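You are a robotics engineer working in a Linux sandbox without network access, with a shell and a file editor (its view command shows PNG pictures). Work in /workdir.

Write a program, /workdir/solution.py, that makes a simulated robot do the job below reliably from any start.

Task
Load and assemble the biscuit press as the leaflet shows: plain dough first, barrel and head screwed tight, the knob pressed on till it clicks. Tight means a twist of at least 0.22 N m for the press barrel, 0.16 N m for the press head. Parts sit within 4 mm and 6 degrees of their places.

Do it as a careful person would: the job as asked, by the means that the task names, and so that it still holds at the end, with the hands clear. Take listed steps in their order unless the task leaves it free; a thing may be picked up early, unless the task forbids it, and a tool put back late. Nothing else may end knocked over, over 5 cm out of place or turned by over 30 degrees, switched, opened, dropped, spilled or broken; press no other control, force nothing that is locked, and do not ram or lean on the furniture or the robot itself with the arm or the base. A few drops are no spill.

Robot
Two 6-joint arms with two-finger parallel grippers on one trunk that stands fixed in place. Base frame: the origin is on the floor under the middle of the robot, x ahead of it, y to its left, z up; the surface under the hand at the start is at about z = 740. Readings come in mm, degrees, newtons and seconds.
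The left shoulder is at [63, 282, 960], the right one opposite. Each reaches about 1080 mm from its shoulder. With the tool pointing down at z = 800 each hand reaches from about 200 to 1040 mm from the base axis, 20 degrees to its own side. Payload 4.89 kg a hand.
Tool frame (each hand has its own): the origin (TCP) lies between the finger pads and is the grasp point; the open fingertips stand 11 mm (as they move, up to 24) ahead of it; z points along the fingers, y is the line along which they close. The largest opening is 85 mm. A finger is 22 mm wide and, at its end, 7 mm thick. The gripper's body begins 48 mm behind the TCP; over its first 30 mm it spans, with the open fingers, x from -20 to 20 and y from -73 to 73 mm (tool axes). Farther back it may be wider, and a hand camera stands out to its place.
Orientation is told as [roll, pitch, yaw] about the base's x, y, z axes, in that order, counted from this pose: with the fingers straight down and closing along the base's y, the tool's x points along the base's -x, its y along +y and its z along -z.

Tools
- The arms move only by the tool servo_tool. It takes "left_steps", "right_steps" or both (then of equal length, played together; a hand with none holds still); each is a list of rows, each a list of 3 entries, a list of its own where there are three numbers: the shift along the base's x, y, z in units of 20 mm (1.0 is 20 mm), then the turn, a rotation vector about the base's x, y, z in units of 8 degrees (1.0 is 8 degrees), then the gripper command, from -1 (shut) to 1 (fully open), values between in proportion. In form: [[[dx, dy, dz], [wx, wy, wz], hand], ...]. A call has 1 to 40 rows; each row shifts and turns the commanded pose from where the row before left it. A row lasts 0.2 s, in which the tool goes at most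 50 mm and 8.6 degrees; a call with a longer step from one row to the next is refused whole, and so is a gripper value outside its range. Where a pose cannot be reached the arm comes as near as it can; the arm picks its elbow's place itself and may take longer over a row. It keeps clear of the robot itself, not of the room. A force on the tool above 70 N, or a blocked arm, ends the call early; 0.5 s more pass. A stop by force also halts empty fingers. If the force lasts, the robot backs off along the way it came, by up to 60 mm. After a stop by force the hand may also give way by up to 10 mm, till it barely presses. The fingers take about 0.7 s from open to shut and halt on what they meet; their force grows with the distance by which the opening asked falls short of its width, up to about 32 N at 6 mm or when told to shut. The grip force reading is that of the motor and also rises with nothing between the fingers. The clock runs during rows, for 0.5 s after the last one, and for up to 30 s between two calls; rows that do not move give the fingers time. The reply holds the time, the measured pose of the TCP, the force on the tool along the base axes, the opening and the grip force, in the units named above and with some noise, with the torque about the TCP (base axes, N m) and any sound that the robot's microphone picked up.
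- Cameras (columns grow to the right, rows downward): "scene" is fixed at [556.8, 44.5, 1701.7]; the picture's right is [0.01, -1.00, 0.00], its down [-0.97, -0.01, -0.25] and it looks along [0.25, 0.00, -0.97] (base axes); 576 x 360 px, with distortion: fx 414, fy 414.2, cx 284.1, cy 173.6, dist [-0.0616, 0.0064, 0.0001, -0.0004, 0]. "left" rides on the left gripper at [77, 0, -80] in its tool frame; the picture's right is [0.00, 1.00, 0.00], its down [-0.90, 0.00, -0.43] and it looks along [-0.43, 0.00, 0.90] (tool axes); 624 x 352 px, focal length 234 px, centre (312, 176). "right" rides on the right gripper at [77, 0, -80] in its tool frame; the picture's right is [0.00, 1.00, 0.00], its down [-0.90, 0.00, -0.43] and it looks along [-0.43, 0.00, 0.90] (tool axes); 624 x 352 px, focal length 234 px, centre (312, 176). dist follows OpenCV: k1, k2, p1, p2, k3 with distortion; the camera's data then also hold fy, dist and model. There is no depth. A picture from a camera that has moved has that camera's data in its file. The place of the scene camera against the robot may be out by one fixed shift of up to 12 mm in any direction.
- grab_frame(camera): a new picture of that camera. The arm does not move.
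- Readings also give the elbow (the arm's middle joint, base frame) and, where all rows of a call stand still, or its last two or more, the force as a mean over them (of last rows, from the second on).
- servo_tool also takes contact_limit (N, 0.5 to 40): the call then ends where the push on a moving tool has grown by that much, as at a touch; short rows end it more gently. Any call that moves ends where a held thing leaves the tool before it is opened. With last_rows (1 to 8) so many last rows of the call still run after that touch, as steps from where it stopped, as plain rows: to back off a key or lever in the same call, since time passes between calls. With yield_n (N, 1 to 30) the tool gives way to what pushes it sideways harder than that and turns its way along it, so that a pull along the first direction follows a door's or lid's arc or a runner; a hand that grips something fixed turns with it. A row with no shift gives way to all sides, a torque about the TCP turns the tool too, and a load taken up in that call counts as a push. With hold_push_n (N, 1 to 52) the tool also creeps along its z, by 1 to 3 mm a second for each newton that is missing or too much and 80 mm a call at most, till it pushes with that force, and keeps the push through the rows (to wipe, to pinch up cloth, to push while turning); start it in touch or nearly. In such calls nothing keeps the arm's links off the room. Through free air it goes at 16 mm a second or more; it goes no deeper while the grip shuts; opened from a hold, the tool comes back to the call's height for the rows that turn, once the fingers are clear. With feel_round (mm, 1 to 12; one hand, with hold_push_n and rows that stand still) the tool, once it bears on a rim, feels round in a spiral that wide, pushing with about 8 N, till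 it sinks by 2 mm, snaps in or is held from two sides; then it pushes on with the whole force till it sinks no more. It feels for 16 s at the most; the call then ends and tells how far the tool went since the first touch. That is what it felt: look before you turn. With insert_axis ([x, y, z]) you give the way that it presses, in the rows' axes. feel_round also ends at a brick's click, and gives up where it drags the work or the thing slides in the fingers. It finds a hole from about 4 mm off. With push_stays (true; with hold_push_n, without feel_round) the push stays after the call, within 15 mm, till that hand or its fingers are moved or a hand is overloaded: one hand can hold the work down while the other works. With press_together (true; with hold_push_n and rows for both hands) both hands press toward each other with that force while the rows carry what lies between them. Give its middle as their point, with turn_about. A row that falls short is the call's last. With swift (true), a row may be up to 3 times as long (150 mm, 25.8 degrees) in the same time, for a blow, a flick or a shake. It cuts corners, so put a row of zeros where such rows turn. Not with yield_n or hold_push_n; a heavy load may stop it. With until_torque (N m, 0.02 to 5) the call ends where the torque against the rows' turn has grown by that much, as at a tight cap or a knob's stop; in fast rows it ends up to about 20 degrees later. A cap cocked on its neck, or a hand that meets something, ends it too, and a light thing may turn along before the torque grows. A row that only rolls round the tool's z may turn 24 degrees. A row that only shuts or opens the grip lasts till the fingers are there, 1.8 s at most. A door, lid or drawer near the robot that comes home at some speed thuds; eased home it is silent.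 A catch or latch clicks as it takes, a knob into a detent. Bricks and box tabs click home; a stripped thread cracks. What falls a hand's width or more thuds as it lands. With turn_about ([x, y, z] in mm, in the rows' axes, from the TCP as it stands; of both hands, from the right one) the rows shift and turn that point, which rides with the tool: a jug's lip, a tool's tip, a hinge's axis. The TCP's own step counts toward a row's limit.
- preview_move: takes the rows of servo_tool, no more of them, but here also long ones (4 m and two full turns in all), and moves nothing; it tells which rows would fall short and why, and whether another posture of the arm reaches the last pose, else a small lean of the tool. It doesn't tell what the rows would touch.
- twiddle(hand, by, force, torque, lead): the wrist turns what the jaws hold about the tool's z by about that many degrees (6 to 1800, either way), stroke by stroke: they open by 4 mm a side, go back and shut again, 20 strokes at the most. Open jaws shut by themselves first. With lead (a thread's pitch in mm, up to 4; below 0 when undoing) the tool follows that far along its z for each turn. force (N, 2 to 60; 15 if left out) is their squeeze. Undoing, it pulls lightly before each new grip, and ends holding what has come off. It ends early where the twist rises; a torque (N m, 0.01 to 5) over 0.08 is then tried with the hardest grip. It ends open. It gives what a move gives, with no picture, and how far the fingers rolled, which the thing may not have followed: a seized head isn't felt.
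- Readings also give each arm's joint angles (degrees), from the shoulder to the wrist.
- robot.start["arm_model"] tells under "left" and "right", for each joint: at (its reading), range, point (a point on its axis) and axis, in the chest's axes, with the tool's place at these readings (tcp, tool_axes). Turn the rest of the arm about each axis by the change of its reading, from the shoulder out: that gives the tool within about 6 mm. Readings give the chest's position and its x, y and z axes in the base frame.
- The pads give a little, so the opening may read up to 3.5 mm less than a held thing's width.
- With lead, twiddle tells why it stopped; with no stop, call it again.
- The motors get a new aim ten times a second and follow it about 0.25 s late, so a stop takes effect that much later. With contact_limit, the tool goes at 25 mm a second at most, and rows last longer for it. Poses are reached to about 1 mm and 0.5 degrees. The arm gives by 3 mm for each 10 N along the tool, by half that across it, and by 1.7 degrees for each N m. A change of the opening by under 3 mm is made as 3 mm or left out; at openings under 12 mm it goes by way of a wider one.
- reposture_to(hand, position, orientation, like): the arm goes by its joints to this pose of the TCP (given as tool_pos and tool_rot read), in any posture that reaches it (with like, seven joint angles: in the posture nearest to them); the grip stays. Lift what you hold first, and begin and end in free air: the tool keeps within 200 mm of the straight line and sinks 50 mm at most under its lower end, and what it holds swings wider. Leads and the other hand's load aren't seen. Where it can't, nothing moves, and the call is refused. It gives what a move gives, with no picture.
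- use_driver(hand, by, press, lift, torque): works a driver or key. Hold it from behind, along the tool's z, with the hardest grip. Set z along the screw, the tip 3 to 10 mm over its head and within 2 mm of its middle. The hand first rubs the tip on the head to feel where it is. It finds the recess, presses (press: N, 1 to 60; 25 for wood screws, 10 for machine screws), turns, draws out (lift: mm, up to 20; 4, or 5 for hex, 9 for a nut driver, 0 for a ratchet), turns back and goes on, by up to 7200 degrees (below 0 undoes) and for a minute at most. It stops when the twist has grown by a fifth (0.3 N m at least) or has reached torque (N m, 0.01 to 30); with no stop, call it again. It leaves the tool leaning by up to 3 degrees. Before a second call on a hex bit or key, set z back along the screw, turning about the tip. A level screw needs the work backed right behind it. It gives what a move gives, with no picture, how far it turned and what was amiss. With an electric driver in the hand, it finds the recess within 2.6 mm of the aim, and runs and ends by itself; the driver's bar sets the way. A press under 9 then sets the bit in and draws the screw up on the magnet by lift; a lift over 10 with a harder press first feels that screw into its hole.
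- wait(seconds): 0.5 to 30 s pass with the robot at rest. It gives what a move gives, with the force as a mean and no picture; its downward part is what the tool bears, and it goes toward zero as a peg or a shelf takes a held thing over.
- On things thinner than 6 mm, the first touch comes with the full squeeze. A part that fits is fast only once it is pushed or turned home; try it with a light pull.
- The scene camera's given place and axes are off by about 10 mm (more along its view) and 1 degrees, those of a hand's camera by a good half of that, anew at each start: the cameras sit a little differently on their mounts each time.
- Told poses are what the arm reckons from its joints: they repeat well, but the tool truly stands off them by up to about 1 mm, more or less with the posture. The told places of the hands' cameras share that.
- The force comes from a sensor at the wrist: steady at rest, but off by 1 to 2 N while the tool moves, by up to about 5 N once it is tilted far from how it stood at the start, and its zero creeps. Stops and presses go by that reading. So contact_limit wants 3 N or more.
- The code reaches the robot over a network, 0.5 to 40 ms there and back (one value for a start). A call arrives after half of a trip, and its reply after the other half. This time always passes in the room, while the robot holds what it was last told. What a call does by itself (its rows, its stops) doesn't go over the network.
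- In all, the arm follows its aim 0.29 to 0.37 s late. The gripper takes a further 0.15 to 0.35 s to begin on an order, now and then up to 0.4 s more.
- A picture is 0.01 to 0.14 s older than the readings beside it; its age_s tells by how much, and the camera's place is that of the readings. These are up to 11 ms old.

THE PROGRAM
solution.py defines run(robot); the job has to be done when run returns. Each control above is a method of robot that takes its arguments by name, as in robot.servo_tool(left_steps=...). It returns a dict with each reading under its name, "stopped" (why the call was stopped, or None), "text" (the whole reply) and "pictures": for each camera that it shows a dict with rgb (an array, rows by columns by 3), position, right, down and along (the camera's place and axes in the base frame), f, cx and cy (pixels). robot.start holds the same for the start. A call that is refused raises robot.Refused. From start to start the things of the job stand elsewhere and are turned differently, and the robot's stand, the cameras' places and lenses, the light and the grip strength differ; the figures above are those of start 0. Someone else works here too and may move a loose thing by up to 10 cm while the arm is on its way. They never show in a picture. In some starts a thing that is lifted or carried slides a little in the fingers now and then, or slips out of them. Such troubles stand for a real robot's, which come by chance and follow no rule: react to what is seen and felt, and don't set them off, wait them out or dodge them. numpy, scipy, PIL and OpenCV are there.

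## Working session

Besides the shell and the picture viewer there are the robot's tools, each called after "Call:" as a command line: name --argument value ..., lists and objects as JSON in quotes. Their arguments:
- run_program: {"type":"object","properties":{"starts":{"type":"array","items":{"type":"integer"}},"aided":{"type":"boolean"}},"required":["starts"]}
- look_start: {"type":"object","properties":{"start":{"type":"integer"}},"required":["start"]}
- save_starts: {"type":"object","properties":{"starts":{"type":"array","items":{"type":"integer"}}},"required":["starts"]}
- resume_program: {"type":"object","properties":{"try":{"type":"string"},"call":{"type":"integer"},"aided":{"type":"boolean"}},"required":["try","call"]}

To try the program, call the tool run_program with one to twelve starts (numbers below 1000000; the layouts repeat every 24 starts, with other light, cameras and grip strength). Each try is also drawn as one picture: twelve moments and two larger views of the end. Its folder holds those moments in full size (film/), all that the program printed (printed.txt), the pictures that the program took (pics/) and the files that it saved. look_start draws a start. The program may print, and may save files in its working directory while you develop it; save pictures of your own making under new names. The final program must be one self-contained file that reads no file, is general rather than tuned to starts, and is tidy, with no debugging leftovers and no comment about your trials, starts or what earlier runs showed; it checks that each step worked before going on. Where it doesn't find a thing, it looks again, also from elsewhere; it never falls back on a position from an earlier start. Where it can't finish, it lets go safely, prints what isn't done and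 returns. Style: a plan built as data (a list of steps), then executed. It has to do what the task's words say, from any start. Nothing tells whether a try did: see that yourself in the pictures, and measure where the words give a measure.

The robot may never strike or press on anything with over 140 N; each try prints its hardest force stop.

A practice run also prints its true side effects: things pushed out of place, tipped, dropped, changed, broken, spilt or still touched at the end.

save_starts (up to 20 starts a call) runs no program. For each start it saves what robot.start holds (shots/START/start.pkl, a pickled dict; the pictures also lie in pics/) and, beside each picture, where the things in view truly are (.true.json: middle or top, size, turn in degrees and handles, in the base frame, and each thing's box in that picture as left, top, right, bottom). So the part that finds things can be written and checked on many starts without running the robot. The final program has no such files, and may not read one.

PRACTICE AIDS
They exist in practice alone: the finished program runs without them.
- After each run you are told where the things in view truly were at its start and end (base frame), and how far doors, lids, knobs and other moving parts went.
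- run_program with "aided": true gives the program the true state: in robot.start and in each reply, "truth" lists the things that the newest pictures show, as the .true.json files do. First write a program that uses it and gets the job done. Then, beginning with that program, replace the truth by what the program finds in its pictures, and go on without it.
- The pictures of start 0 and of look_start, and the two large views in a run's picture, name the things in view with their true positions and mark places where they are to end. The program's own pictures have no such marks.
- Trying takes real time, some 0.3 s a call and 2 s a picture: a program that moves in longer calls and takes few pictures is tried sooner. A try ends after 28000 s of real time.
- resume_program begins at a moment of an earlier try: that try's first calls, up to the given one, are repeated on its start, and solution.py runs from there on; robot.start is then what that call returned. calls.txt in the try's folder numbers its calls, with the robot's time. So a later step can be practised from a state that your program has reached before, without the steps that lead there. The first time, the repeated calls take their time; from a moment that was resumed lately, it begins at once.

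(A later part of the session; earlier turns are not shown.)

```bash
cd /workdir; wc -l dev/p*.py; cat dev/p5_crew.py
```

```text
   362 dev/p1_core.py
   159 dev/p2_shapes.py
   173 dev/p3_vision.py
   334 dev/p4_finding.py
   528 dev/p5_crew.py
   526 dev/p6_steps.py
    21 dev/pics.py
  2103 total


# ------------------------------------------------------------------------------------ handling

@dataclass(frozen=True)
class Grip:
    width: float  # of the part between the pads
    height: float  # of the pads' contact above the part's underside
    depth: float  # how far the fingertips reach past that contact

    @property
    def reach(self):
        """From the TCP to the part's underside, with the fingers along its axis."""
        return self.height - self.depth + tip_length(self.width)


@dataclass(frozen=True)
class Part:
    seat: float  # of its underside above the foot's underside
    lean: float  # how far the hand may lean while fitting it
    fitting: list  # the grips by which it can be fitted
    moving: list  # the grips by which it can be moved or stood up
    soft: bool = False  # it takes only a light grip
    slender: bool = False  # it does not stand by itself
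    rocking: float = 0.0  # a tilt from which it falls back onto its underside


PARTS = {
    "foot": Part(0, 0, [], [Grip(64.4, 22, 3.5)], rocking=45),
    "disc": Part(16, 16, [Grip(49.2, 1, 5.5), Grip(49.2, 1, 0.5)], [Grip(49.2, 1, 5.5), Grip(49.2, 1, 0.5)], rocking=60),
    "barrel": Part(18, 0, [Grip(48.8, 86, 14)], [Grip(48.8, 86, 14), *(Grip(48.8, height, 8) for height in (52, 70, 34, 16))]),
    "plain": Part(18, 24, [Grip(40.6, 26, 8)], [Grip(40.6, 19, 6)], soft=True),
    "cocoa": Part(53, 24, [Grip(40.6, 26, 8)], [Grip(40.6, 19, 6)], soft=True),
    "piston": Part(88, 16, [Grip(22, 21, 5)], [Grip(22, 21, 5), Grip(42, 5, 3)], rocking=45),
    "head": Part(109, 0, [Grip(59.6, 8, 5)], [Grip(59.6, 8, 5), Grip(59.6, 11, 3), Grip(22, 21, 3)], rocking=45),
    "rod": Part(100, 88, [Grip(10, 96, 11), Grip(10, 85, 3.5)], [Grip(10, 85, 3.5), Grip(10, 55, 3.5)], slender=True),
    "knob": Part(198, 0, [Grip(35.7, 14, 9)], [Grip(35.7, 14, 9), Grip(35.7, 14, 4)]),
}
HOVER = 70.0
CARRY = 42.0  # the height over the board at which a load is carried
SLIDE_EVIDENCE = 0.1  # how much better a new place in the fingers has to fit the picture
SHOVE_POSES = ((0, 0), (180, 0), (0, 30), (180, -30), (180, -55))  # yaw from the way of the push, and lean
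ELBOW_ROOM = 12.0  # the least gap around a thing that is set down
CROWDING = 40.0  # the gap under which a neighbour can be in the way of a hand


@dataclass
class Hold:
    """A way to hold a thing."""
    hand: Hand
    thing: Thing  # in the tool frame
    pos: np.ndarray  # of the tool as it takes the thing
    rot: np.ndarray
    width: float
    opening: float  # around the thing, before and after
    lean: float  # of the tool against the thing's axis
    cost: float
    sight: Thing = None  # where the camera saw it last

    @property
    def part(self):
        return PARTS[self.thing.name]

    @property
    def play(self):
        """How far the thing can slide before it falls out."""
        return tip_length(self.width) - self.thing.lowest

    def poses(self, underside, yaw, tilt=0.0):
        """Tool poses that put the middle of the thing's underside at a point."""
        rot = upright(yaw, tilt) @ turn(swing(self.thing.axis, -UP))
        return underside - rot @ self.thing.pos, rot


class Crew:
    """The two hands at work: looks around, moves clear of things, picks parts up and sets them down."""

    def __init__(self, robot):
        self.robot = robot
        self.hands = [Hand(robot, "left"), Hand(robot, "right")]
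        self.scene = None
        self.site = None  # where the press is to be built
        self.fitted = []  # the parts that are in the foot

    def other(self, hand):
        return self.hands[hand is self.hands[0]]

    def loose(self):
        return [name for name in SEARCH_ORDER if name not in self.fitted
                and not any(hand.hold and hand.hold.thing.name == name for hand in self.hands)]

    def seat(self, name):
        return self.known("foot").pos + PARTS[name].seat * UP

    def rim_height(self):
        """The height of the top of what is built so far."""
        return max(self.seat(name)[2] + SHAPES[name].height for name in ("foot", *self.fitted))

    def restack(self):
        """Puts the fitted parts where the foot is."""
        if self.fitted and "foot" in self.scene.things:
            self.scene.things.update({name: Thing(name, self.seat(name)) for name in self.fitted})
            self.scene.summit = at_height(self.seat("foot"), self.rim_height())

    # moving

    def clearance(self, hand, pos, rot, opening, load=None, ignore=(), en_route=False):
        """The least gap at each of a stack of poses, en route also to the other arm; below zero if out of reach."""
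        points = hand_points(round(opening))
        if load is not None:
            points = np.vstack([points, load.placed(load.shape.hull), load.placed(load.shape.skin)])
        pos = np.broadcast_to(pos, rot.shape[:-1])
        result = np.full(len(rot), -99.0)
        near = hand.kin.slack(pos, rot) > (-4 if en_route else 1)
        for chosen, radius in ((hand.kin.solve(pos[near], rot[near])[1], LINK_RADIUS),
                               (points @ rot[near].transpose(0, 2, 1) + pos[near, None], 0)):
            gap = np.minimum(self.scene.gap(chosen, ignore, radius + 30) - radius,
                             4 * (chosen[..., 2] - radius - self.scene.floor(chosen, margin=5)))
            if en_route:
                gap = np.minimum(gap, self.other(hand).distance(chosen) - radius)
            result[near] = np.minimum(result[near] if radius == 0 else 99, gap.min(-1))
        return result

    def way(self, hand, pos, rot):
        """The stops of a way to a pose that is clear of everything and climbs the least, or None."""
        load = hand.hold.thing if hand.hold else None
        opening = hand.opening if load else max(hand.opening, hand.asked)
        gaps = lambda poses: self.clearance(hand, *poses, opening, load, en_route=True)
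        ends = [(hand.pos, hand.rot), (pos, rot)]
        at_ends = gaps([np.array(values) for values in zip(*ends)]) - 2
        level = max(hand.pos[2], pos[2], 930 if load is None and norm((pos - hand.pos)[:2]) > 150 else 0)
        detours = sorted(product((0, 30, 60, 100, 150, 200), (0, 60, 130)), key=sum) + [(pos[2] - level, 0)]
        for wanted, (lift, pull) in product((18, 6, 2), detours):
            overhead = [(at_height(p - pull * unit(at_height(p - hand.kin.base, 0)), level + lift), r) for p, r in ends]
            stops = [ends[0], *overhead, ends[1]]
            legs = [hand.route(a, b) for a, b in zip(stops, stops[1:])]
            needed = np.minimum((at_ends[0], at_ends.min() if norm(pos - hand.pos) < 40 else wanted, at_ends[1]), wanted)
            if all(leg is not None and gaps(leg).min() >= margin for leg, margin in zip(legs, needed)):
                return [stop for stop, before in zip(stops[1:], stops) if norm(stop[0] - before[0]) > 0.5 or stop is overhead[1]]
        return None

    def travel(self, hand, pos, rot):
        stops = self.way(hand, pos, rot)
        if stops is None:
            raise Trouble(f"the {hand.side} hand has no free way to {np.round(pos)}")
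        for stop in stops:
            hand.go(*stop, stride=25 if hand.hold else 40)
        hand.check_hold()

    def carry(self, hand, pos, rot):
        """Takes a load to a pose, low and around other things for as much of the way as there is a lane."""
        def free(start, goal):
            leg = hand.route(start, goal)
            gap = lambda sag: self.clearance(hand, leg[0] - sag * UP, leg[1], hand.opening, hand.hold.thing, en_route=True)[1:].min()
            return leg is not None and gap(0) > 10 and gap(min(hand.hold.play, 22)) > 0

        stages = [at_height(pos + back * heading(angle), min(hand.pos[2], pos[2]))
                  for back in (80, 130, 190) for angle in range(0, 360, 30) if back < norm((pos - hand.pos)[:2]) - 20]
        for stage in sorted(stages, key=lambda stage: norm(stage - hand.pos) + 2 * norm(stage - pos)):
            if free((hand.pos, hand.rot), (stage, rot)) and free((at_height(stage, pos[2]), rot), (pos, rot)):
                hand.go(stage, rot)
                break
        self.travel(hand, pos, rot)

    def park(self, hand):
        middle = self.scene.board.pos[1]
        pos = np.array([500.0, np.clip(hand.sign * 420.0, middle - 450, middle + 290), 1060.0])
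        if norm(hand.pos - pos) > 10:
            self.travel(hand, pos, upright(0))

    # looking

    def views(self, hand, poses):
        self.park(self.other(hand))
        hand.asked = FULL_OPENING
        pictures = []
        for pos, rot in poses:
            pos = np.array(pos, float)
            if self.clearance(hand, pos, rot[None], FULL_OPENING)[0] > 20:
                self.travel(hand, pos, rot)
                pictures.append(hand.look())
        return pictures

    def overview(self):
        (x, y, _), pictures = self.scene.board.pos, []
        for hand in sorted(self.hands, key=lambda hand: -hand.pos[0]):
            side, over = hand.sign, (min(x - 40, 780), 0.7 * y + 110 * hand.sign)
            pictures += self.views(hand, [((x - 110, y + 150 * side, 1080), upright(0, 12)),
                                          ((*over, 1020), upright(90 * side)),
                                          ((*over, 1020), upright(-90 * side)),
                                          ((*over, 940), upright(-140 * side)),
                                          ((x - 80, y + 280 * side, 960), upright(0, 12))])
        return pictures

    def find_the_board(self):
        pictures = [Picture(self.robot.start["pictures"][hand.side], hand) for hand in self.hands]
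        for height, lean in ((1100, 10), (1160, 20), (None, None)):
            board = find_board(pictures)
            if board:
                self.scene = Scene(board)
                return
            for hand in self.hands if height else ():
                hand.go(np.array([620.0, 250.0 * hand.sign, height]), upright(0, lean))
                pictures.append(hand.look())
        raise Trouble("the board is not in sight")

    def survey(self):
        """Finds all loose things; the first time also the board and the cameras' true places."""
        if self.scene is None:
            self.find_the_board()
        scene, pictures = self.scene, self.overview()
        fresh = not scene.white
        if fresh:
            scene.calibrate(pictures, self.hands)
        self.search(self.loose(), pictures)
        if fresh:
            crisp = [thing for thing in scene.others() if thing.name in ("foot", "head", "piston", "disc", "barrel") and thing.tilt < 2]
            adjust([scene.board, *crisp], pictures, scene.others(), lambda thing: standing_at(round(thing.pos[2]))(thing),
                   (3, 2, 1.5, 1.5), self.hands)
        for hand in self.hands:
            missing = [name for name in self.loose() if name not in scene.things]
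            if missing:
                x, y, _ = scene.board.pos
                pictures += self.views(hand, [((x + ahead, y + aside * hand.sign, 925), upright(yaw * hand.sign, 15))
                                              for aside in (80, 230, 370) for ahead, yaw in ((-130, -30), (0, 30))])
                self.search(missing, pictures)

    def search(self, names, pictures):
        """Finds these things anew; those that are plain to see come first, so that no other is taken for them."""
        for name in [*names, *self.fitted * ("foot" in names)]:
            self.scene.things.pop(name, None)
        for least, name in product((SURE_MATCH, GOOD_MATCH)[len(names) == 1:], sorted(names, key=SEARCH_ORDER.index)):
            if name not in self.scene.things:
                self.scene.search(name, pictures, GOOD_MATCH if name in ("foot", "holder") else least)
                self.restack()

    def known(self, name):
        if name not in self.scene.things:
            raise Trouble(f"the {name} is not in sight")
        return self.scene.things[name]

    def viewpoints(self, hand, thing):
        """Two close, slanting views of a thing from different sides."""
        yaw, lean, back = np.array(list(product(range(-165, 180, 15), (10, 30), (0, 45, 90)))).T
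        rot = upright(yaw, lean)
        sight = rot @ hand.lens_axes[2]
        eye = thing.middle - (140 + back[:, None] + thing.shape.extent) * sight
        pos, skin = eye - rot @ LENS_PLACE, thing.placed(thing.shape.skin[::4])
        usable = np.flatnonzero(self.clearance(hand, pos, rot, FULL_OPENING) > 22)
        if not len(usable):
            return []
        hidden = np.array([sum(other.hides(skin, eye[k], 0).mean() for other in self.scene.others(thing.name)) for k in usable])
        merit = (0.6 * lean - 0.08 * np.abs(yaw) - 0.6 * back)[usable] - 60 * hidden
        apart = np.degrees(np.arccos(np.clip(sight[usable] @ sight[usable].T, -1, 1)))
        pairs = merit + merit[:, None] + np.minimum(apart, 80)
        return [(pos[k], rot[k]) for k in usable[list(np.unravel_index(pairs.argmax(), pairs.shape))]]

    def close_views(self, thing):
        for hand in sorted(self.hands, key=lambda hand: norm(thing.pos - hand.kin.base) + 0.1 * norm(thing.pos - hand.pos)):
            poses = self.viewpoints(hand, thing)
            if poses:
                return self.views(hand, poses)
        raise Trouble(f"no camera gets near the {thing.name}")

    def inspect(self, name):
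        """Looks closely at a thing, and at the whole table again if it or a neighbour has been moved."""
        scene, pictures = self.scene, self.close_views(self.known(name))
        self.search([name], pictures)
        if name not in scene.things or any(scene.gone(other, pictures) for other in scene.others(name, *self.fitted)):
            self.survey()
            self.search([name], self.close_views(self.known(name)))
        return self.known(name)

    # picking up and setting down

    def holds(self, thing, grips, leans):
        """All ways to take a thing that are within reach and clear of its neighbours, best first."""
        yaw, lean = np.array(list(product(azimuth(thing.axis) * (thing.tilt > 3) + np.arange(0, 360, 15), leans))).T
        rot = turn(swing(UP, thing.axis)) @ upright(yaw, lean)
        slant = np.degrees(np.arccos(np.clip(-rot[:, 2, 2], -1, 1)))
        usable = (slant < 66) & (np.abs(rot[:, 2, 1]) < 0.13)
        if PARTS[thing.name].soft:
            usable &= np.abs(lean) >= 15  # square fingertips would land on it, slanting ones slide past
        rot, slant, lean, found = rot[usable], slant[usable], lean[usable], []
        for hand, (rank, grip) in product(self.hands, enumerate(grips)):
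            pos = thing.pos + grip.height * thing.axis + (grip.depth - tip_length(grip.width)) * rot[:, :, 2]
            best = self.clearance(hand, pos, rot, grip.width, ignore=[thing.name]) > 1
            for play in (8.0, 4.0):
                opening, trying = min(grip.width + 2 * play, FULL_OPENING), np.flatnonzero(best)
                above = pos[trying] + np.array([0, 0.2, 0.45, 0.7, 1])[:, None, None] * HOVER * UP
                gap = np.min([self.clearance(hand, p, rot[trying], opening, ignore=[thing.name]) for p in above], 0)
                own = thing.distance(hand_points(round(opening)) @ rot[trying].transpose(0, 2, 1) + above[..., None, :]).min((0, 2), initial=9)
                for k, room in zip(trying[(gap > 1.5) & (own > 1)], gap[(gap > 1.5) & (own > 1)]):
                    best[k] &= room < 4
                    cost = (max(slant[k], abs(lean[k])) + 4 * max(0, 9 - room) + 2 * (8 - play) + 2 * rank
                            + 0.02 * norm(hand.pos - pos[k]) + 0.02 * norm(turn_vector(rot[k] @ FINGERS_DOWN)))
                    found.append(Hold(hand, thing.seen_from(pos[k], rot[k]), pos[k], rot[k], grip.width, opening, lean[k], cost))
        return sorted(found, key=lambda hold: hold.cost)

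    def approach(self, hand, pos, rot, opening):
        """Brings an empty hand over a pose, if it has a free way there."""
        self.park(self.other(hand))
        hand.asked = opening
        if self.way(hand, pos + HOVER * UP, rot) is None:
            return False
        self.travel(hand, pos + HOVER * UP, rot)
        return True

    def grasp(self, hold):
        """Takes a thing with the hand that hovers over it."""
        hand, scene = hold.hand, self.scene
        thing = scene.things[hold.thing.name]
        picture, before = hand.look(), thing.pos.copy()
        adjust([thing], [picture], [scene.board, *scene.others()], only_shifted, (4, 2, 1.5))
        if norm(thing.pos - before) > 4 or scene.match(thing, [picture]) < GOOD_MATCH:
            raise Trouble(f"the {thing.name} is no longer where it was seen")
        pos = hold.pos + thing.pos - before
        hand.go(pos + 36 * UP, hold.rot)
        if not (hold.part.soft and thing.tilt < 45 and hand.slip_over(pos, hold.width)):
            hand.reach_for(thing.name, pos, hold.rot)
            if hold.play < 2:  # so thin an edge is only caught with the fingertips right on what it lies on
                hand.grip(hold.width + 5)
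                hand.feel(-5 * UP, limit=3, stride=1)
            if hold.part.soft:
                hand.cradle(hold.width)
            else:
                hand.grip(0)
        held = hold.thing = hold.thing.carried(pos, hold.rot).seen_from(hand.pos, hand.rot)
        held.nudge(held.middle * [0, -1, 0], swing(held.axis, held.axis * [1, 0, 1]))  # the pads square it up
        hand.hold = hold
        del scene.things[thing.name]
        hand.check_hold()
        hold.sight = held.copy() if hold.part.slender else self.sight_of_load(hand.look(), held)

    def pick(self, hold):
        hand = hold.hand
        self.grasp(hold)
        hand.go(hand.pos + max(BOARD_TOP + CARRY - hand.load.lowest, 20) * UP, hold.rot, stride=10)
        self.follow_load(hand, hand.look())

    def sight_of_load(self, picture, near):
        """Where a picture shows a held thing that is near this place; both in the tool frame."""
        expected = near.carried(picture.tool_pos, picture.tool_rot)
        frame = np.kron(np.eye(2), picture.tool_rot.T) / np.array([2, 0.3, 4, 0.3, 4, 0.3])[:, None]
        between_pads = lambda thing: (frame, frame @ np.r_[expected.middle - thing.middle, swing(thing.axis, expected.axis)])
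        thing = expected.copy()
        adjust([thing], [picture], [], between_pads, (8, 5, 3, 2, 1.5))
        return thing.seen_from(picture.tool_pos, picture.tool_rot)

    def follow_load(self, hand, picture):
        """Checks that the held thing is still there, and keeps track of it if it has slid in the fingers."""
        hand.check_hold()
        hold, sights = hand.hold, []
        if hold.part.soft and self.scene.colour_share(hand.load, picture) < 0.5:
            hand.lose_hold()
        shown = lambda sight: self.scene.outline(sight.carried(picture.tool_pos, picture.tool_rot), [picture])
        for slid in np.arange(0, hold.play, 4):
            near = hold.sight.copy()
            near.nudge(slid * unit(-hand.rot[2] * [1, 0, 1]))
            sight = self.sight_of_load(picture, near)
            sights.append((shown(sight) - 0.002 * slid, sight))
        merit, now = max(sights, key=lambda pair: pair[0])
        if merit > shown(hold.sight) + SLIDE_EVIDENCE:
            hold.thing.nudge(now.middle - hold.sight.middle, swing(hold.sight.axis, now.axis))
            hold.sight = now

    def release(self, hand, opening=None):
        hold, hand.hold = hand.hold, None
        hand.grip(opening or hold.opening)

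    def put_off(self, hand):
        """Leaves the held thing on the board as it is, and lifts the hand off it."""
        load = self.scene.things[hand.hold.thing.name] = hand.load
        if load.name in TWO_ENDED:
            self.scene.tops[load.name] = load.axis + 0.3 * UP
        self.release(hand)
        hand.go(hand.pos + HOVER * UP, hand.rot, stride=15)

    def places(self, hold, spots, tilt):
        """The best tool pose that sets a held thing down at one of these spots, or None."""
        hand, load = hold.hand, hold.thing
        yaw, sign = np.array(list(product(range(-180, 180, 15), (-1, 1) if tilt else (1,)))).T
        pos, rot = hold.poses(STILL, yaw, sign * tilt)
        points = load.placed(load.shape.hull) @ rot.transpose(0, 2, 1)
        pos = -(rot @ load.middle) * [1, 1, 0] - points[..., 2].min(1)[:, None] * UP
        for spot in spots:
            gap = np.min([self.clearance(hand, spot + pos + height * UP, rot, opening, carried, [load.name])
                          for height, opening, carried in ((0, hold.width, None), (0, hold.opening, None), (5, hold.width, load),
                                                           (HOVER / 2, hold.opening, load), (HOVER, hold.opening, load))], 0)
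            if gap.max() > 3:
                toward_arm = rot @ load.axis @ unit((hand.kin.base - spot) * [1, 1, 0])
                best = np.argmax(np.minimum(gap, 12) - 99 * (gap <= 3) + 10 * toward_arm - 0.01 * norm(turn_vector(rot @ hold.rot.T)))
                return spot + pos[best], rot[best]
        return None

    def set_down(self, hand, spots, tilt=0.0):
        """Sets the held thing down at this tilt, or at another if it has shifted too far in the fingers for that."""
        name = hand.hold.thing.name
        for looked in (False, True):
            tilts = (tilt, tilt + 12, 180 - hand.hold.thing.tilt, 90)
            place = next(filter(None, (self.places(hand.hold, spots, tilt) for tilt in tilts)), None)
            if place is None:
                raise Trouble(f"there is no free place for the {name}")
            pos, rot = place
            self.carry(hand, at_height(pos, max(pos[2] + 40, hand.pos[2] - 25)), rot)
            if not looked:
                self.follow_load(hand, hand.look())
        hand.feel((pos[2] + 8 - hand.pos[2]) * UP, limit=4, stride=4)
        hand.feel((pos[2] - (1 if hand.hold.part.soft else 5) - hand.pos[2]) * UP, limit=3)
        self.put_off(hand)

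    def handy_spots(self, hands, name):
        """Roomy places on the board near these hands and away from the press, the best first."""
        spots = self.scene.spots(name)
        room = np.min([np.full(len(spots), 50), *self.scene.room(name, spots).values()], 0)
        wish = np.array([self.scene.board.pos[0] - 90, 170 * np.mean([hand.sign for hand in hands]), BOARD_TOP])
        crowding = 0 if self.site is None else np.maximum(140 - norm(spots - self.site), 0)
        strain = sum(5 * np.maximum(15 - hand.kin.slack_over(spots, 940), 0) for hand in hands)
        order = np.argsort(0.15 * norm(spots - wish) + crowding + strain - room)
        return spots[order[room[order] > ELBOW_ROOM]][:240:12]

    def move(self, thing, spots=None, takers=()):
        """Stands a thing up at a place handy also for the takers, or lays it there with its top toward the arm, if it can."""
        part = PARTS[thing.name]
        holds = self.holds(thing, part.fitting if part.soft and thing.tilt < 45 else part.moving, np.arange(-135, 136, 15))
        for tilt in [90] if part.slender else sorted({0, part.rocking, 90 * (thing.tilt > 45)}):
            for hold in [hold for hold in holds if abs(hold.lean) - tilt < 66][:30]:
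                choice = self.handy_spots({hold.hand, *takers}, thing.name) if spots is None else spots
                if self.places(hold, choice, tilt) and self.approach(hold.hand, hold.pos, hold.rot, hold.opening):
                    self.pick(hold)
                    self.set_down(hold.hand, choice, tilt)
                    return True
        return False

    def tippings(self, thing):
        """The ways to tip a lying log over a rim until it stands or falls onto that end: (merit, (hold, positions, rots))."""
        scene, reverse = self.scene, thing.copy()
        reverse.flip()
        for log in (log for log in (thing, reverse) if log.tilt < 100):
            spin = swing(log.axis, UP)
            rim = log.pos - log.shape.radius * np.cross(unit(spin), log.axis)
            turns = turn(np.linspace(STILL, spin, 13))
            body = rim + (log.placed(log.shape.hull) - rim) @ turns.transpose(0, 2, 1)
            if (scene.floor(body[-1], margin=2) != scene.floor(rim)).any() or scene.gap(body[2:], [log.name], 9).min() < 1:
                continue
            for hold, steps in product(self.holds(log, PARTS[log.name].moving, np.arange(-75, 76, 15)), (13, 10)):
                pos, rot = rim + turns[:steps] @ (hold.pos - rim), turns[:steps] @ hold.rot
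                away = pos[-1] + np.array([0, 0.2, 0.5, 1])[:, None] * HOVER * UP
                gap = min(self.clearance(hold.hand, pos, rot, hold.width, ignore=[log.name]).min(),
                          self.clearance(hold.hand, away, rot[[-1] * 4], hold.opening, ignore=[log.name]).min())
                if gap > 2:
                    yield 3 * min(gap, 9) + 8 * steps - hold.cost, (hold, pos, rot)

    def tip_up(self, thing):
        """Stands a lying log up where it is, if it can; carried on its side it would swivel out of the light grip."""
        for hold, positions, rots in best_of(self.tippings(thing), 20):
            hand = hold.hand
            if self.approach(hand, hold.pos, hold.rot, hold.opening):
                self.grasp(hold)
                for pos, rot in zip(positions + hand.pos - positions[0], rots):
                    hand.go(pos, rot)
                self.put_off(hand)
                return True
        return False

    def relocate(self, thing, spots=None, takers=()):
        """Moves a thing; if no hand gets at it, moves a part that crowds it instead, or else pushes it into the open."""
        if (PARTS[thing.name].soft and thing.tilt > 45 and self.tip_up(thing)) or self.move(thing, spots, takers):
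            return
        gaps = {other.name: other.distance(thing.placed(thing.shape.hull)).min() for other in self.scene.others(thing.name, "foot", "holder")
                if other.name in self.loose() and self.scene.seat_in_holder(other) is None}
        if not any(self.move(self.inspect(name)) for name in sorted(gaps, key=gaps.get) if gaps[name] < CROWDING):
            self.shove(thing)

    def shoves(self, thing):
        """The ways to push a thing clear of its neighbours: (merit, (hand, start, rot, shift))."""
        scene, skin = self.scene, thing.placed(np.vstack([thing.shape.hull, thing.shape.skin]))
        low = skin[:, 2].min()
        for angle, length in product(range(0, 360, 15), (25, 50)):
            way = heading(angle)
            track = np.linspace(0, length, 6)[:, None] * way
            room = scene.gap(skin + track[:, None], [thing.name], 40).min(1)
            falls = low > BOARD_TOP + 3 or (scene.floor(skin + track[-1]) < scene.floor(skin)).mean() > 0.1
            if falls or room.min() < min(room[0], 3) - 1.5:
                continue
            behind = thing.middle - way * (((thing.middle - skin) @ way).max() + 16)
            for hand, (spin, lean), share in product(self.hands, SHOVE_POSES, (0.2, 0.45, 0.7)):
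                rot = upright(angle + spin, lean)
                start = at_height(behind, low + max(share * np.ptp(skin[:, 2]), 0.8)) - rot[:, 2] * tip_length(0)
                poses = start + np.vstack([track, HOVER / 2 * UP, HOVER * UP])
                gap = self.clearance(hand, poses, np.array([rot] * len(poses)), 0, ignore=[thing.name]).min()
                if gap > 3:
                    yield room[-1] + 0.1 * (length - abs(lean)) + min(gap, 10) - 5 * share, (hand, start, rot, track[-1] + 5 * way)

    def shove(self, thing):
        """Pushes a thing that no hand can take into the open, with the shut fingers."""
        for hand, start, rot, shift in best_of(self.shoves(thing), 20):
            if self.approach(hand, start, rot, 0):
                if hand.feel(-HOVER * UP, limit=4, stride=4) < 2.5:
                    hand.feel(shift, limit=6, stride=3)
                    thing.nudge((hand.pos - start) * [0.9, 0.9, 0])
                hand.go(hand.pos - 4 * unit(shift) + HOVER * UP, rot, stride=15)
                return
        raise Trouble(f"there is no way to take the {thing.name}")

    def pose_at_press(self, hold, rise):
        """A tool pose that has the held thing upright, so high over its seat, or None."""
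        name = hold.thing.name
        pos, rot = hold.poses(self.seat(name), np.arange(-180, 180, 15))
        heights = (rise, rise + 15)
        gap = np.min([self.clearance(hold.hand, pos + h * UP, rot, hold.opening, ignore=[name, "foot", *self.fitted]) for h in heights], 0)
        slack = np.min([hold.hand.kin.slack(pos + h * UP, rot) for h in heights], 0)
        best = np.argmax(np.minimum(gap, 25) + np.minimum(slack, 15) - 0.02 * norm(turn_vector(rot @ hold.rot.T)))
        return (pos[best] + rise * UP, rot[best]) if gap[best] > 5 else None

    def fetch(self, name, rise, takers=()):
        """Picks a part up the way that it is fitted, with one of the takers if any are named; may first stand it up."""
        part = PARTS[name]
        for _ in range(6):
            thing = self.inspect(name)
            if thing.tilt < 5 or part.slender:
                holds = self.holds(thing, part.fitting, np.arange(-part.lean, part.lean + 1, 8))
                for hold in [hold for hold in holds if hold.hand in (takers or self.hands)][:30]:
                    if self.pose_at_press(hold, rise) and self.approach(hold.hand, hold.pos, hold.rot, hold.opening):
                        self.pick(hold)
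                        return hold.hand
            self.relocate(thing, takers=takers if thing.tilt < 5 else ())
        raise Trouble(f"the {name} does not stay upright")
```

```bash
cd /workdir; cat dev/p1_core.py
```

```text
"""Loads and assembles the biscuit press with two arms.

The parts are found in the hand cameras' pictures by colour and outline. A part that lies, leans
or is far away is first stood up at a handy place. Every part is then put in from above. Lengths
are in mm, angles in degrees, forces in N, all in the base frame unless a name says otherwise.
"""
import math
from contextlib import contextmanager
from dataclasses import dataclass, field
from functools import lru_cache
from itertools import product
from typing import Callable

import cv2
import numpy as np
from scipy.spatial.transform import Rotation


class Trouble(Exception):
    """A step did not work out; it may be tried again."""


# ---------------------------------------------------------------------------------- geometry

UP = np.array([0.0, 0.0, 1.0])
FINGERS_DOWN = np.diag([-1.0, 1.0, -1.0])


def unit(v):
    v = np.asarray(v, float)
    return v / np.maximum(np.linalg.norm(v, axis=-1, keepdims=True), 1e-9)


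def norm(v):
    return np.linalg.norm(v, axis=-1)


def at_height(p, z):
    return np.array([p[0], p[1], z], float)


def heading(angle):
    return np.array([math.cos(math.radians(angle)), math.sin(math.radians(angle)), 0.0])


def azimuth(v):
    return math.degrees(math.atan2(v[1], v[0]))


def angle_between(a, b):
    return math.degrees(math.acos(np.clip(unit(a) @ unit(b), -1, 1)))


def turn(vector):
    return Rotation.from_rotvec(np.asarray(vector, float), degrees=True).as_matrix()


def turn_vector(matrix):
    return Rotation.from_matrix(matrix).as_rotvec(degrees=True)


def swing(a, b):
    """The shortest turn that takes direction a to direction b, as a rotation vector."""
    axis = np.cross(a, b)
    if norm(axis) < 1e-9:
        axis = np.cross(a, [1.0, 0.0, 0.0] if abs(a[0]) < 0.9 else [0.0, 1.0, 0.0])
    return unit(axis) * angle_between(a, b)


def upright(yaw, lean=0.0):
    """Tool axes for fingers down; a lean tips them toward the yaw, with the camera below."""
    return turn(np.multiply.outer(yaw, UP)) @ turn(np.multiply.outer(lean, [0, -1, 0])) @ FINGERS_DOWN


def yaw_and_tilt(rot):
    tilt = swing(-UP, rot[:, 2])
    return azimuth(-(turn(-tilt) @ rot)[:, 0]), tilt


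# ------------------------------------------------------------------------------- the hardware

FULL_OPENING = 85.0
LENS_PLACE = np.array([77.0, 0.0, -80.0])
LENS_SPREAD = np.array([5.0, 5.0, 5.0, 0.6, 0.6, 0.6])  # how far a camera may sit off its told place
LINK_RADIUS = 50.0
GIVE = 0.3  # mm that the arm gives along the tool for each newton
SNUGNESS = (4.85, 4.85, 4.4)  # how much narrower than a log of dough the jaws are set, try by try
GENTLE_SQUEEZE = 0.85  # enough to carry a log of dough
STILL = np.zeros(3)


def tip_length(opening):
    """How far the fingertips stand ahead of the TCP; they swing forward as they close."""
    return math.sqrt(57.5 ** 2 - (opening / 2 - 5.5) ** 2) - 33.0


def hand_blocks(opening):
    """The gripper with its camera as boxes in the tool frame: (low corner, high corner)."""
    tip, half = tip_length(opening), opening / 2
    knuckle = 58 + 15 * opening / FULL_OPENING
    side = [((-11, half, tip - 14), (11, half + 8, tip)),
            ((-11, half, tip - 30), (11, half + 15, tip - 14)),
            ((-14, half, tip - 56), (14, half + 26, tip - 30)),
            ((-20, 0, -80), (20, knuckle, tip - 62))]
    other = [((lo[0], -hi[1], lo[2]), (hi[0], -lo[1], hi[2])) for lo, hi in side]
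    body = [((-38, -42, -145), (38, 42, -78)),
            ((-64, -20, -145), (-38, 20, -98)),
            ((38, -8, -125), (70, 8, -88)),
            ((62, -18, -112), (104, 18, -70))]
    return np.array(side + other + body, float)


@lru_cache
def hand_points(opening):
    """Points spread over the boxes of the gripper."""
    points = []
    for lo, hi in hand_blocks(opening):
        pitch = 7.5 if hi[2] > -30 else 16
        grid = np.stack(np.meshgrid(*[np.linspace(a, b, max(2, math.ceil((b - a) / pitch) + 1))
                                      for a, b in zip(lo, hi)]), -1).reshape(-1, 3)
        points.append(grid[((grid == lo) | (grid == hi)).any(1)])
    return np.vstack(points)


class Kinematics:
    """Closed-form joint angles of one arm in its elbow-up posture; the left is the mirrored right."""

    def __init__(self, start, side):
        model = start["arm_model"][side]
        point, axis = np.array(model["point"]), np.array(model["axis"])
        self.mirror = np.array([1.0, -1.0 if side == "left" else 1.0, 1.0])
        self.base = point[0] + start["chest position"]
        self.upper = norm(np.cross(point[3] - point[1], axis[1]))
        self.fore = norm(np.cross(point[4] - point[3], axis[1]))
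        self.offset = abs((point[6] - point[0]) @ axis[1])
        self.wrist = abs((point[6] - point[4]) @ axis[5])
        self.tool = abs((model["tcp"] - point[5]) @ axis[6])
        limits = np.array(model["range"])[[0, 1, 3, 4, 5, 6]]
        self.low, self.high = limits[:, 0] + 4, limits[:, 1] - 4
        self.low[[0, 2, 4]] = -30, 16, 12  # neither swung outward, stretched, nor wrist in line

    def solve(self, pos, rot):
        """Joint angles and points along the forearm and wrist, for any stack of poses."""
        rot = rot * self.mirror * self.mirror[:, None]
        x, z = rot[..., 0], rot[..., 2]
        centre = (pos - self.base) * self.mirror - self.tool * z
        reach = np.maximum(norm(centre[..., :2]), self.offset)
        pan = np.arctan2(centre[..., 1], centre[..., 0]) - np.arcsin(self.offset / reach)
        out = np.stack([np.cos(pan), np.sin(pan), 0 * pan], -1)
        inward = np.cross(UP, out)
        link = unit(np.cross(z, inward))
        wrist = centre - self.wrist * link - self.offset * inward
        bend = np.arccos(np.clip(((wrist ** 2).sum(-1) - self.upper ** 2 - self.fore ** 2)
                                 / (2 * self.upper * self.fore), -1, 1))
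        lift = (np.arctan2((wrist * out).sum(-1), wrist[..., 2])
                - np.arctan2(self.fore * np.sin(bend), self.upper + self.fore * np.cos(bend)))
        slope = np.arctan2(-link[..., 2], (link * out).sum(-1))
        roll = np.arctan2(-(x * np.cross(z, link)).sum(-1), -(x * link).sum(-1))
        flex = np.arccos(np.clip((z * inward).sum(-1), -1, 1))
        joints = np.degrees(np.stack([pan, lift, bend, lift + bend - slope, flex, roll], -1))
        elbow = self.upper * (np.sin(lift)[..., None] * out + np.cos(lift)[..., None] * UP)
        knee = wrist + self.offset * inward
        links = np.stack([(elbow + 3 * wrist) / 4, wrist - 35 * inward, wrist + 50 * inward,
                          knee - 38 * link, knee + 40 * link, centre - 35 * z, centre + 60 * z], -2)
        return joints, links * self.mirror + self.base

    def slack(self, pos, rot):
        """Degrees left to the nearest joint limit; below zero the pose is out of reach."""
        joints = self.solve(np.asarray(pos, float), rot)[0]
        return np.minimum(joints - self.low, self.high - joints).min(-1)

    def slack_over(self, spots, z):
        """The same with the fingers down, at a height over each of these spots."""
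        return self.slack(spots[:, None] * [1, 1, 0] + z * UP, upright(np.array([-90, 0, 90]))).max(1)


class Hand:
    """One arm with its gripper and camera; turns poses into rows."""

    def __init__(self, robot, side):
        self.robot, self.side = robot, side
        self.sign = 1 if side == "left" else -1
        self.kin = Kinematics(robot.start, side)
        self.sounds = []
        self.take(robot.start)
        camera = robot.start["pictures"][side]
        self.lens_axes = np.array([camera["right"], camera["down"], camera["along"]]) @ self.rot
        self.lens_fix = np.zeros(6)  # shift and turn of the true camera against the told one
        self.lens_trust = np.diag(1 / LENS_SPREAD)
        self.asked = min(self.opening, FULL_OPENING)
        self.hold = None
        self.losses = {}  # where it has lost things

    def take(self, reply):
        get = lambda name: np.array(reply[f"{self.side}_{name}"], float)
        self.pos, self.force, self.torque = get("tool_pos"), get("contact_force"), get("torque")
        self.rot = Rotation.from_euler("xyz", get("tool_rot"), degrees=True).as_matrix() @ FINGERS_DOWN
        self.opening, self.squeeze = float(get("gripper_width")), float(get("grasp_force"))
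        self.stopped = reply.get("stopped") or ""
        self.sounds += [line[6:].strip() for line in reply["text"].splitlines() if line.startswith("heard:")]

    @property
    def tips(self):
        return self.pos + self.rot[:, 2] * tip_length(self.opening)

    @property
    def load(self):
        return self.hold.thing.carried(self.pos, self.rot)

    def distance(self, points):
        """Distance from points to this gripper and its wrist."""
        blocks, local = hand_blocks(self.opening), ((points - self.pos) @ self.rot)[..., None, :]
        to_blocks = norm(np.maximum(np.maximum(blocks[:, 0] - local, local - blocks[:, 1]), 0)).min(-1)
        to_links = norm(points[..., None, :] - self.kin.solve(self.pos, self.rot)[1]).min(-1) - LINK_RADIUS
        return np.minimum(to_blocks, to_links)

    def look(self):
        self.rest(1)
        return Picture(self.robot.grab_frame(camera=self.side)["pictures"][self.side], self)

    def play(self, steps, **options):
        """Runs (shift, turn) steps as rows; tells whether they all ran."""
        grip = float(np.clip(self.asked / FULL_OPENING * 2 - 1, -1, 1))
        rows = [[(np.asarray(shift) / 20).tolist(), (np.asarray(spin) / 8).tolist(), grip] for shift, spin in steps]
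        for first in range(0, len(rows), 40):
            self.take(self.robot.servo_tool(**{self.side + "_steps": rows[first:first + 40]}, **options))
            if self.stopped:
                return False
        return True

    def rest(self, rows=3):
        self.play([(STILL, STILL)] * rows)

    def grip(self, opening):
        self.asked = min(opening, FULL_OPENING)
        self.rest(1)
        if self.stopped:
            self.rest(4)

    def preset(self, opening):
        """Sets the empty jaws a little under an opening; where they stop depends on where they come from."""
        for tries, run_up in enumerate((14, 9, 19, 11, 16, 7, 13, 21, 8, 18, 10, 15)):
            self.grip(opening + run_up)
            self.grip(opening - 0.2 * (tries // 3))
            self.rest()
            if opening - 0.8 < self.opening <= opening:
                return

    def slip_over(self, goal, width):
        """Slides the jaws down over a soft thing, set narrower than it is, which is the gentlest grip; tells whether they slid."""
        over, rot = at_height(goal, self.pos[2]), self.rot
        for snug in SNUGNESS:
            self.preset(width - snug)
            self.settle(over, rot)
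            self.rest()
            idle = self.force[2]
            for _ in range(30):
                self.play([(max(goal[2] - self.pos[2], -2) * UP, STILL)] + [(STILL, STILL)] * 2)
                if self.pos[2] < goal[2] + 1:
                    return True
                if self.force[2] - idle > 3.5:
                    break
            self.grip(width + 8)
            self.go(over, rot)
        return False

    def cradle(self, width):
        """Closes on a soft thing in small steps, and no further than it takes to carry it."""
        for final in width - np.array([3.9, 4.5, 5.1]):
            for opening in (final + 6.6, final + 3.3, final):
                self.grip(opening)
            squeezes = []
            for _ in range(10):
                self.rest(1)
                squeezes.append(self.squeeze)
            if np.mean(squeezes[2:]) > GENTLE_SQUEEZE:
                return

    def shift(self, by, stride=10.0, **options):
        count = max(1, math.ceil(norm(by) / stride))
        return self.play([(by / count, STILL)] * count, **options)

    def roll(self, by, stride=22.0, **options):
        """Turns about the tool's own axis, counterclockwise as seen from behind the hand."""
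        count = max(1, math.ceil(abs(by) / stride))
        return self.play([(STILL, -self.rot[:, 2] * by / count)] * count, **options)

    def room_to_roll(self, direction):
        angles = np.arange(5.0, 360.0, 5.0)
        slack = self.kin.slack(self.pos, turn(np.outer(angles, -direction * self.rot[:, 2])) @ self.rot)
        return angles[np.argmax(slack < 2)] - 5

    def route(self, start, goal, stride=25.0):
        """Poses along a straight line, turning the way round that the wrist allows, or None."""
        (pos0, rot0), (pos1, rot1) = start, goal
        (yaw0, tilt0), (yaw1, tilt1) = yaw_and_tilt(rot0), yaw_and_tilt(rot1)
        short = (yaw1 - yaw0 + 180) % 360 - 180
        for spin in (short, short - math.copysign(360, short)):
            count = max(1, math.ceil(max(norm(pos1 - pos0) / stride, (abs(spin) + norm(tilt1 - tilt0)) / 8.3)))
            share = np.arange(count + 1)[:, None] / count
            pos = pos0 + share * (pos1 - pos0)
            rot = turn(tilt0 + share * (tilt1 - tilt0)) @ upright(yaw0 + share[:, 0] * spin)
            joints = self.kin.solve(pos, rot)[0]
            inside = (joints > self.kin.low - 4) & (joints < self.kin.high + 3)
            if inside[1:].all() and np.abs(np.diff(joints, axis=0)).max() < 45:
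                return pos, rot
        return None

    def go(self, pos, rot, stride=25.0):
        """Moves straight through free air."""
        for _ in range(12):
            path = self.route((self.pos, self.rot), (pos, rot), stride)
            if path is None:
                raise Trouble(f"the {self.side} hand cannot reach {np.round(pos)}")
            turns = turn_vector(path[1][1:] @ path[1][:-1].transpose(0, 2, 1))
            if self.play(zip(np.diff(path[0], axis=0), turns)):
                if norm(pos - self.pos) < 2.5 and norm(turn_vector(rot @ self.rot.T)) < 2:
                    return
            elif "left the tool" not in self.stopped:
                raise Trouble(f"the {self.side} hand met something on its way")
            self.check_hold()
        raise Trouble(f"the {self.side} hand does not get to {np.round(pos)}")

    def check_hold(self):
        """The jaws close when a rigid part leaves them."""
        if self.hold and not self.hold.part.soft and abs(self.opening - self.hold.width) > 4:
            self.lose_hold()

    def lose_hold(self):
        load, self.hold = self.load, None
        self.losses[load.name] = load.pos
        raise Trouble(f"the {load.name} is not between the fingers")

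    def settle(self, pos, rot, within=0.3):
        """Nudges the tool until it reads the pose; the joints stick by about half a millimetre."""
        self.go(pos, rot, stride=10)
        for _ in range(8):
            miss, askew = pos - self.pos, turn_vector(rot @ self.rot.T)
            if norm(miss[:2]) < within and abs(miss[2]) < 0.7 and norm(askew) < 0.6:
                break
            self.play([(0.6 * miss, 0.4 * askew)])

    def feel(self, by, limit=4.0, stride=2.0):
        """Shifts until the tool bears on something; returns how much of the way is left."""
        way, goal, idle = unit(by), self.pos + by, self.force
        left = norm(by)
        for _ in range(12):
            if self.shift(way * left, stride, contact_limit=limit):
                break
            self.check_hold()
            lost_touch = "left the tool" in self.stopped
            self.rest()
            before, left = left, (goal - self.pos) @ way
            if left < 0.5 or (idle - self.force) @ way > 0.6 * limit or (before - left < 0.7 and not lost_touch):
                break
        return (goal - self.pos) @ way

    def reach_for(self, name, pos, rot):
        """Feels its way to where it is to grip a thing."""
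        if self.feel(pos - self.pos, limit=5, stride=4) > 2.5:
            raise Trouble(f"the fingers met something at the {name}")
        self.settle(pos, rot)
```

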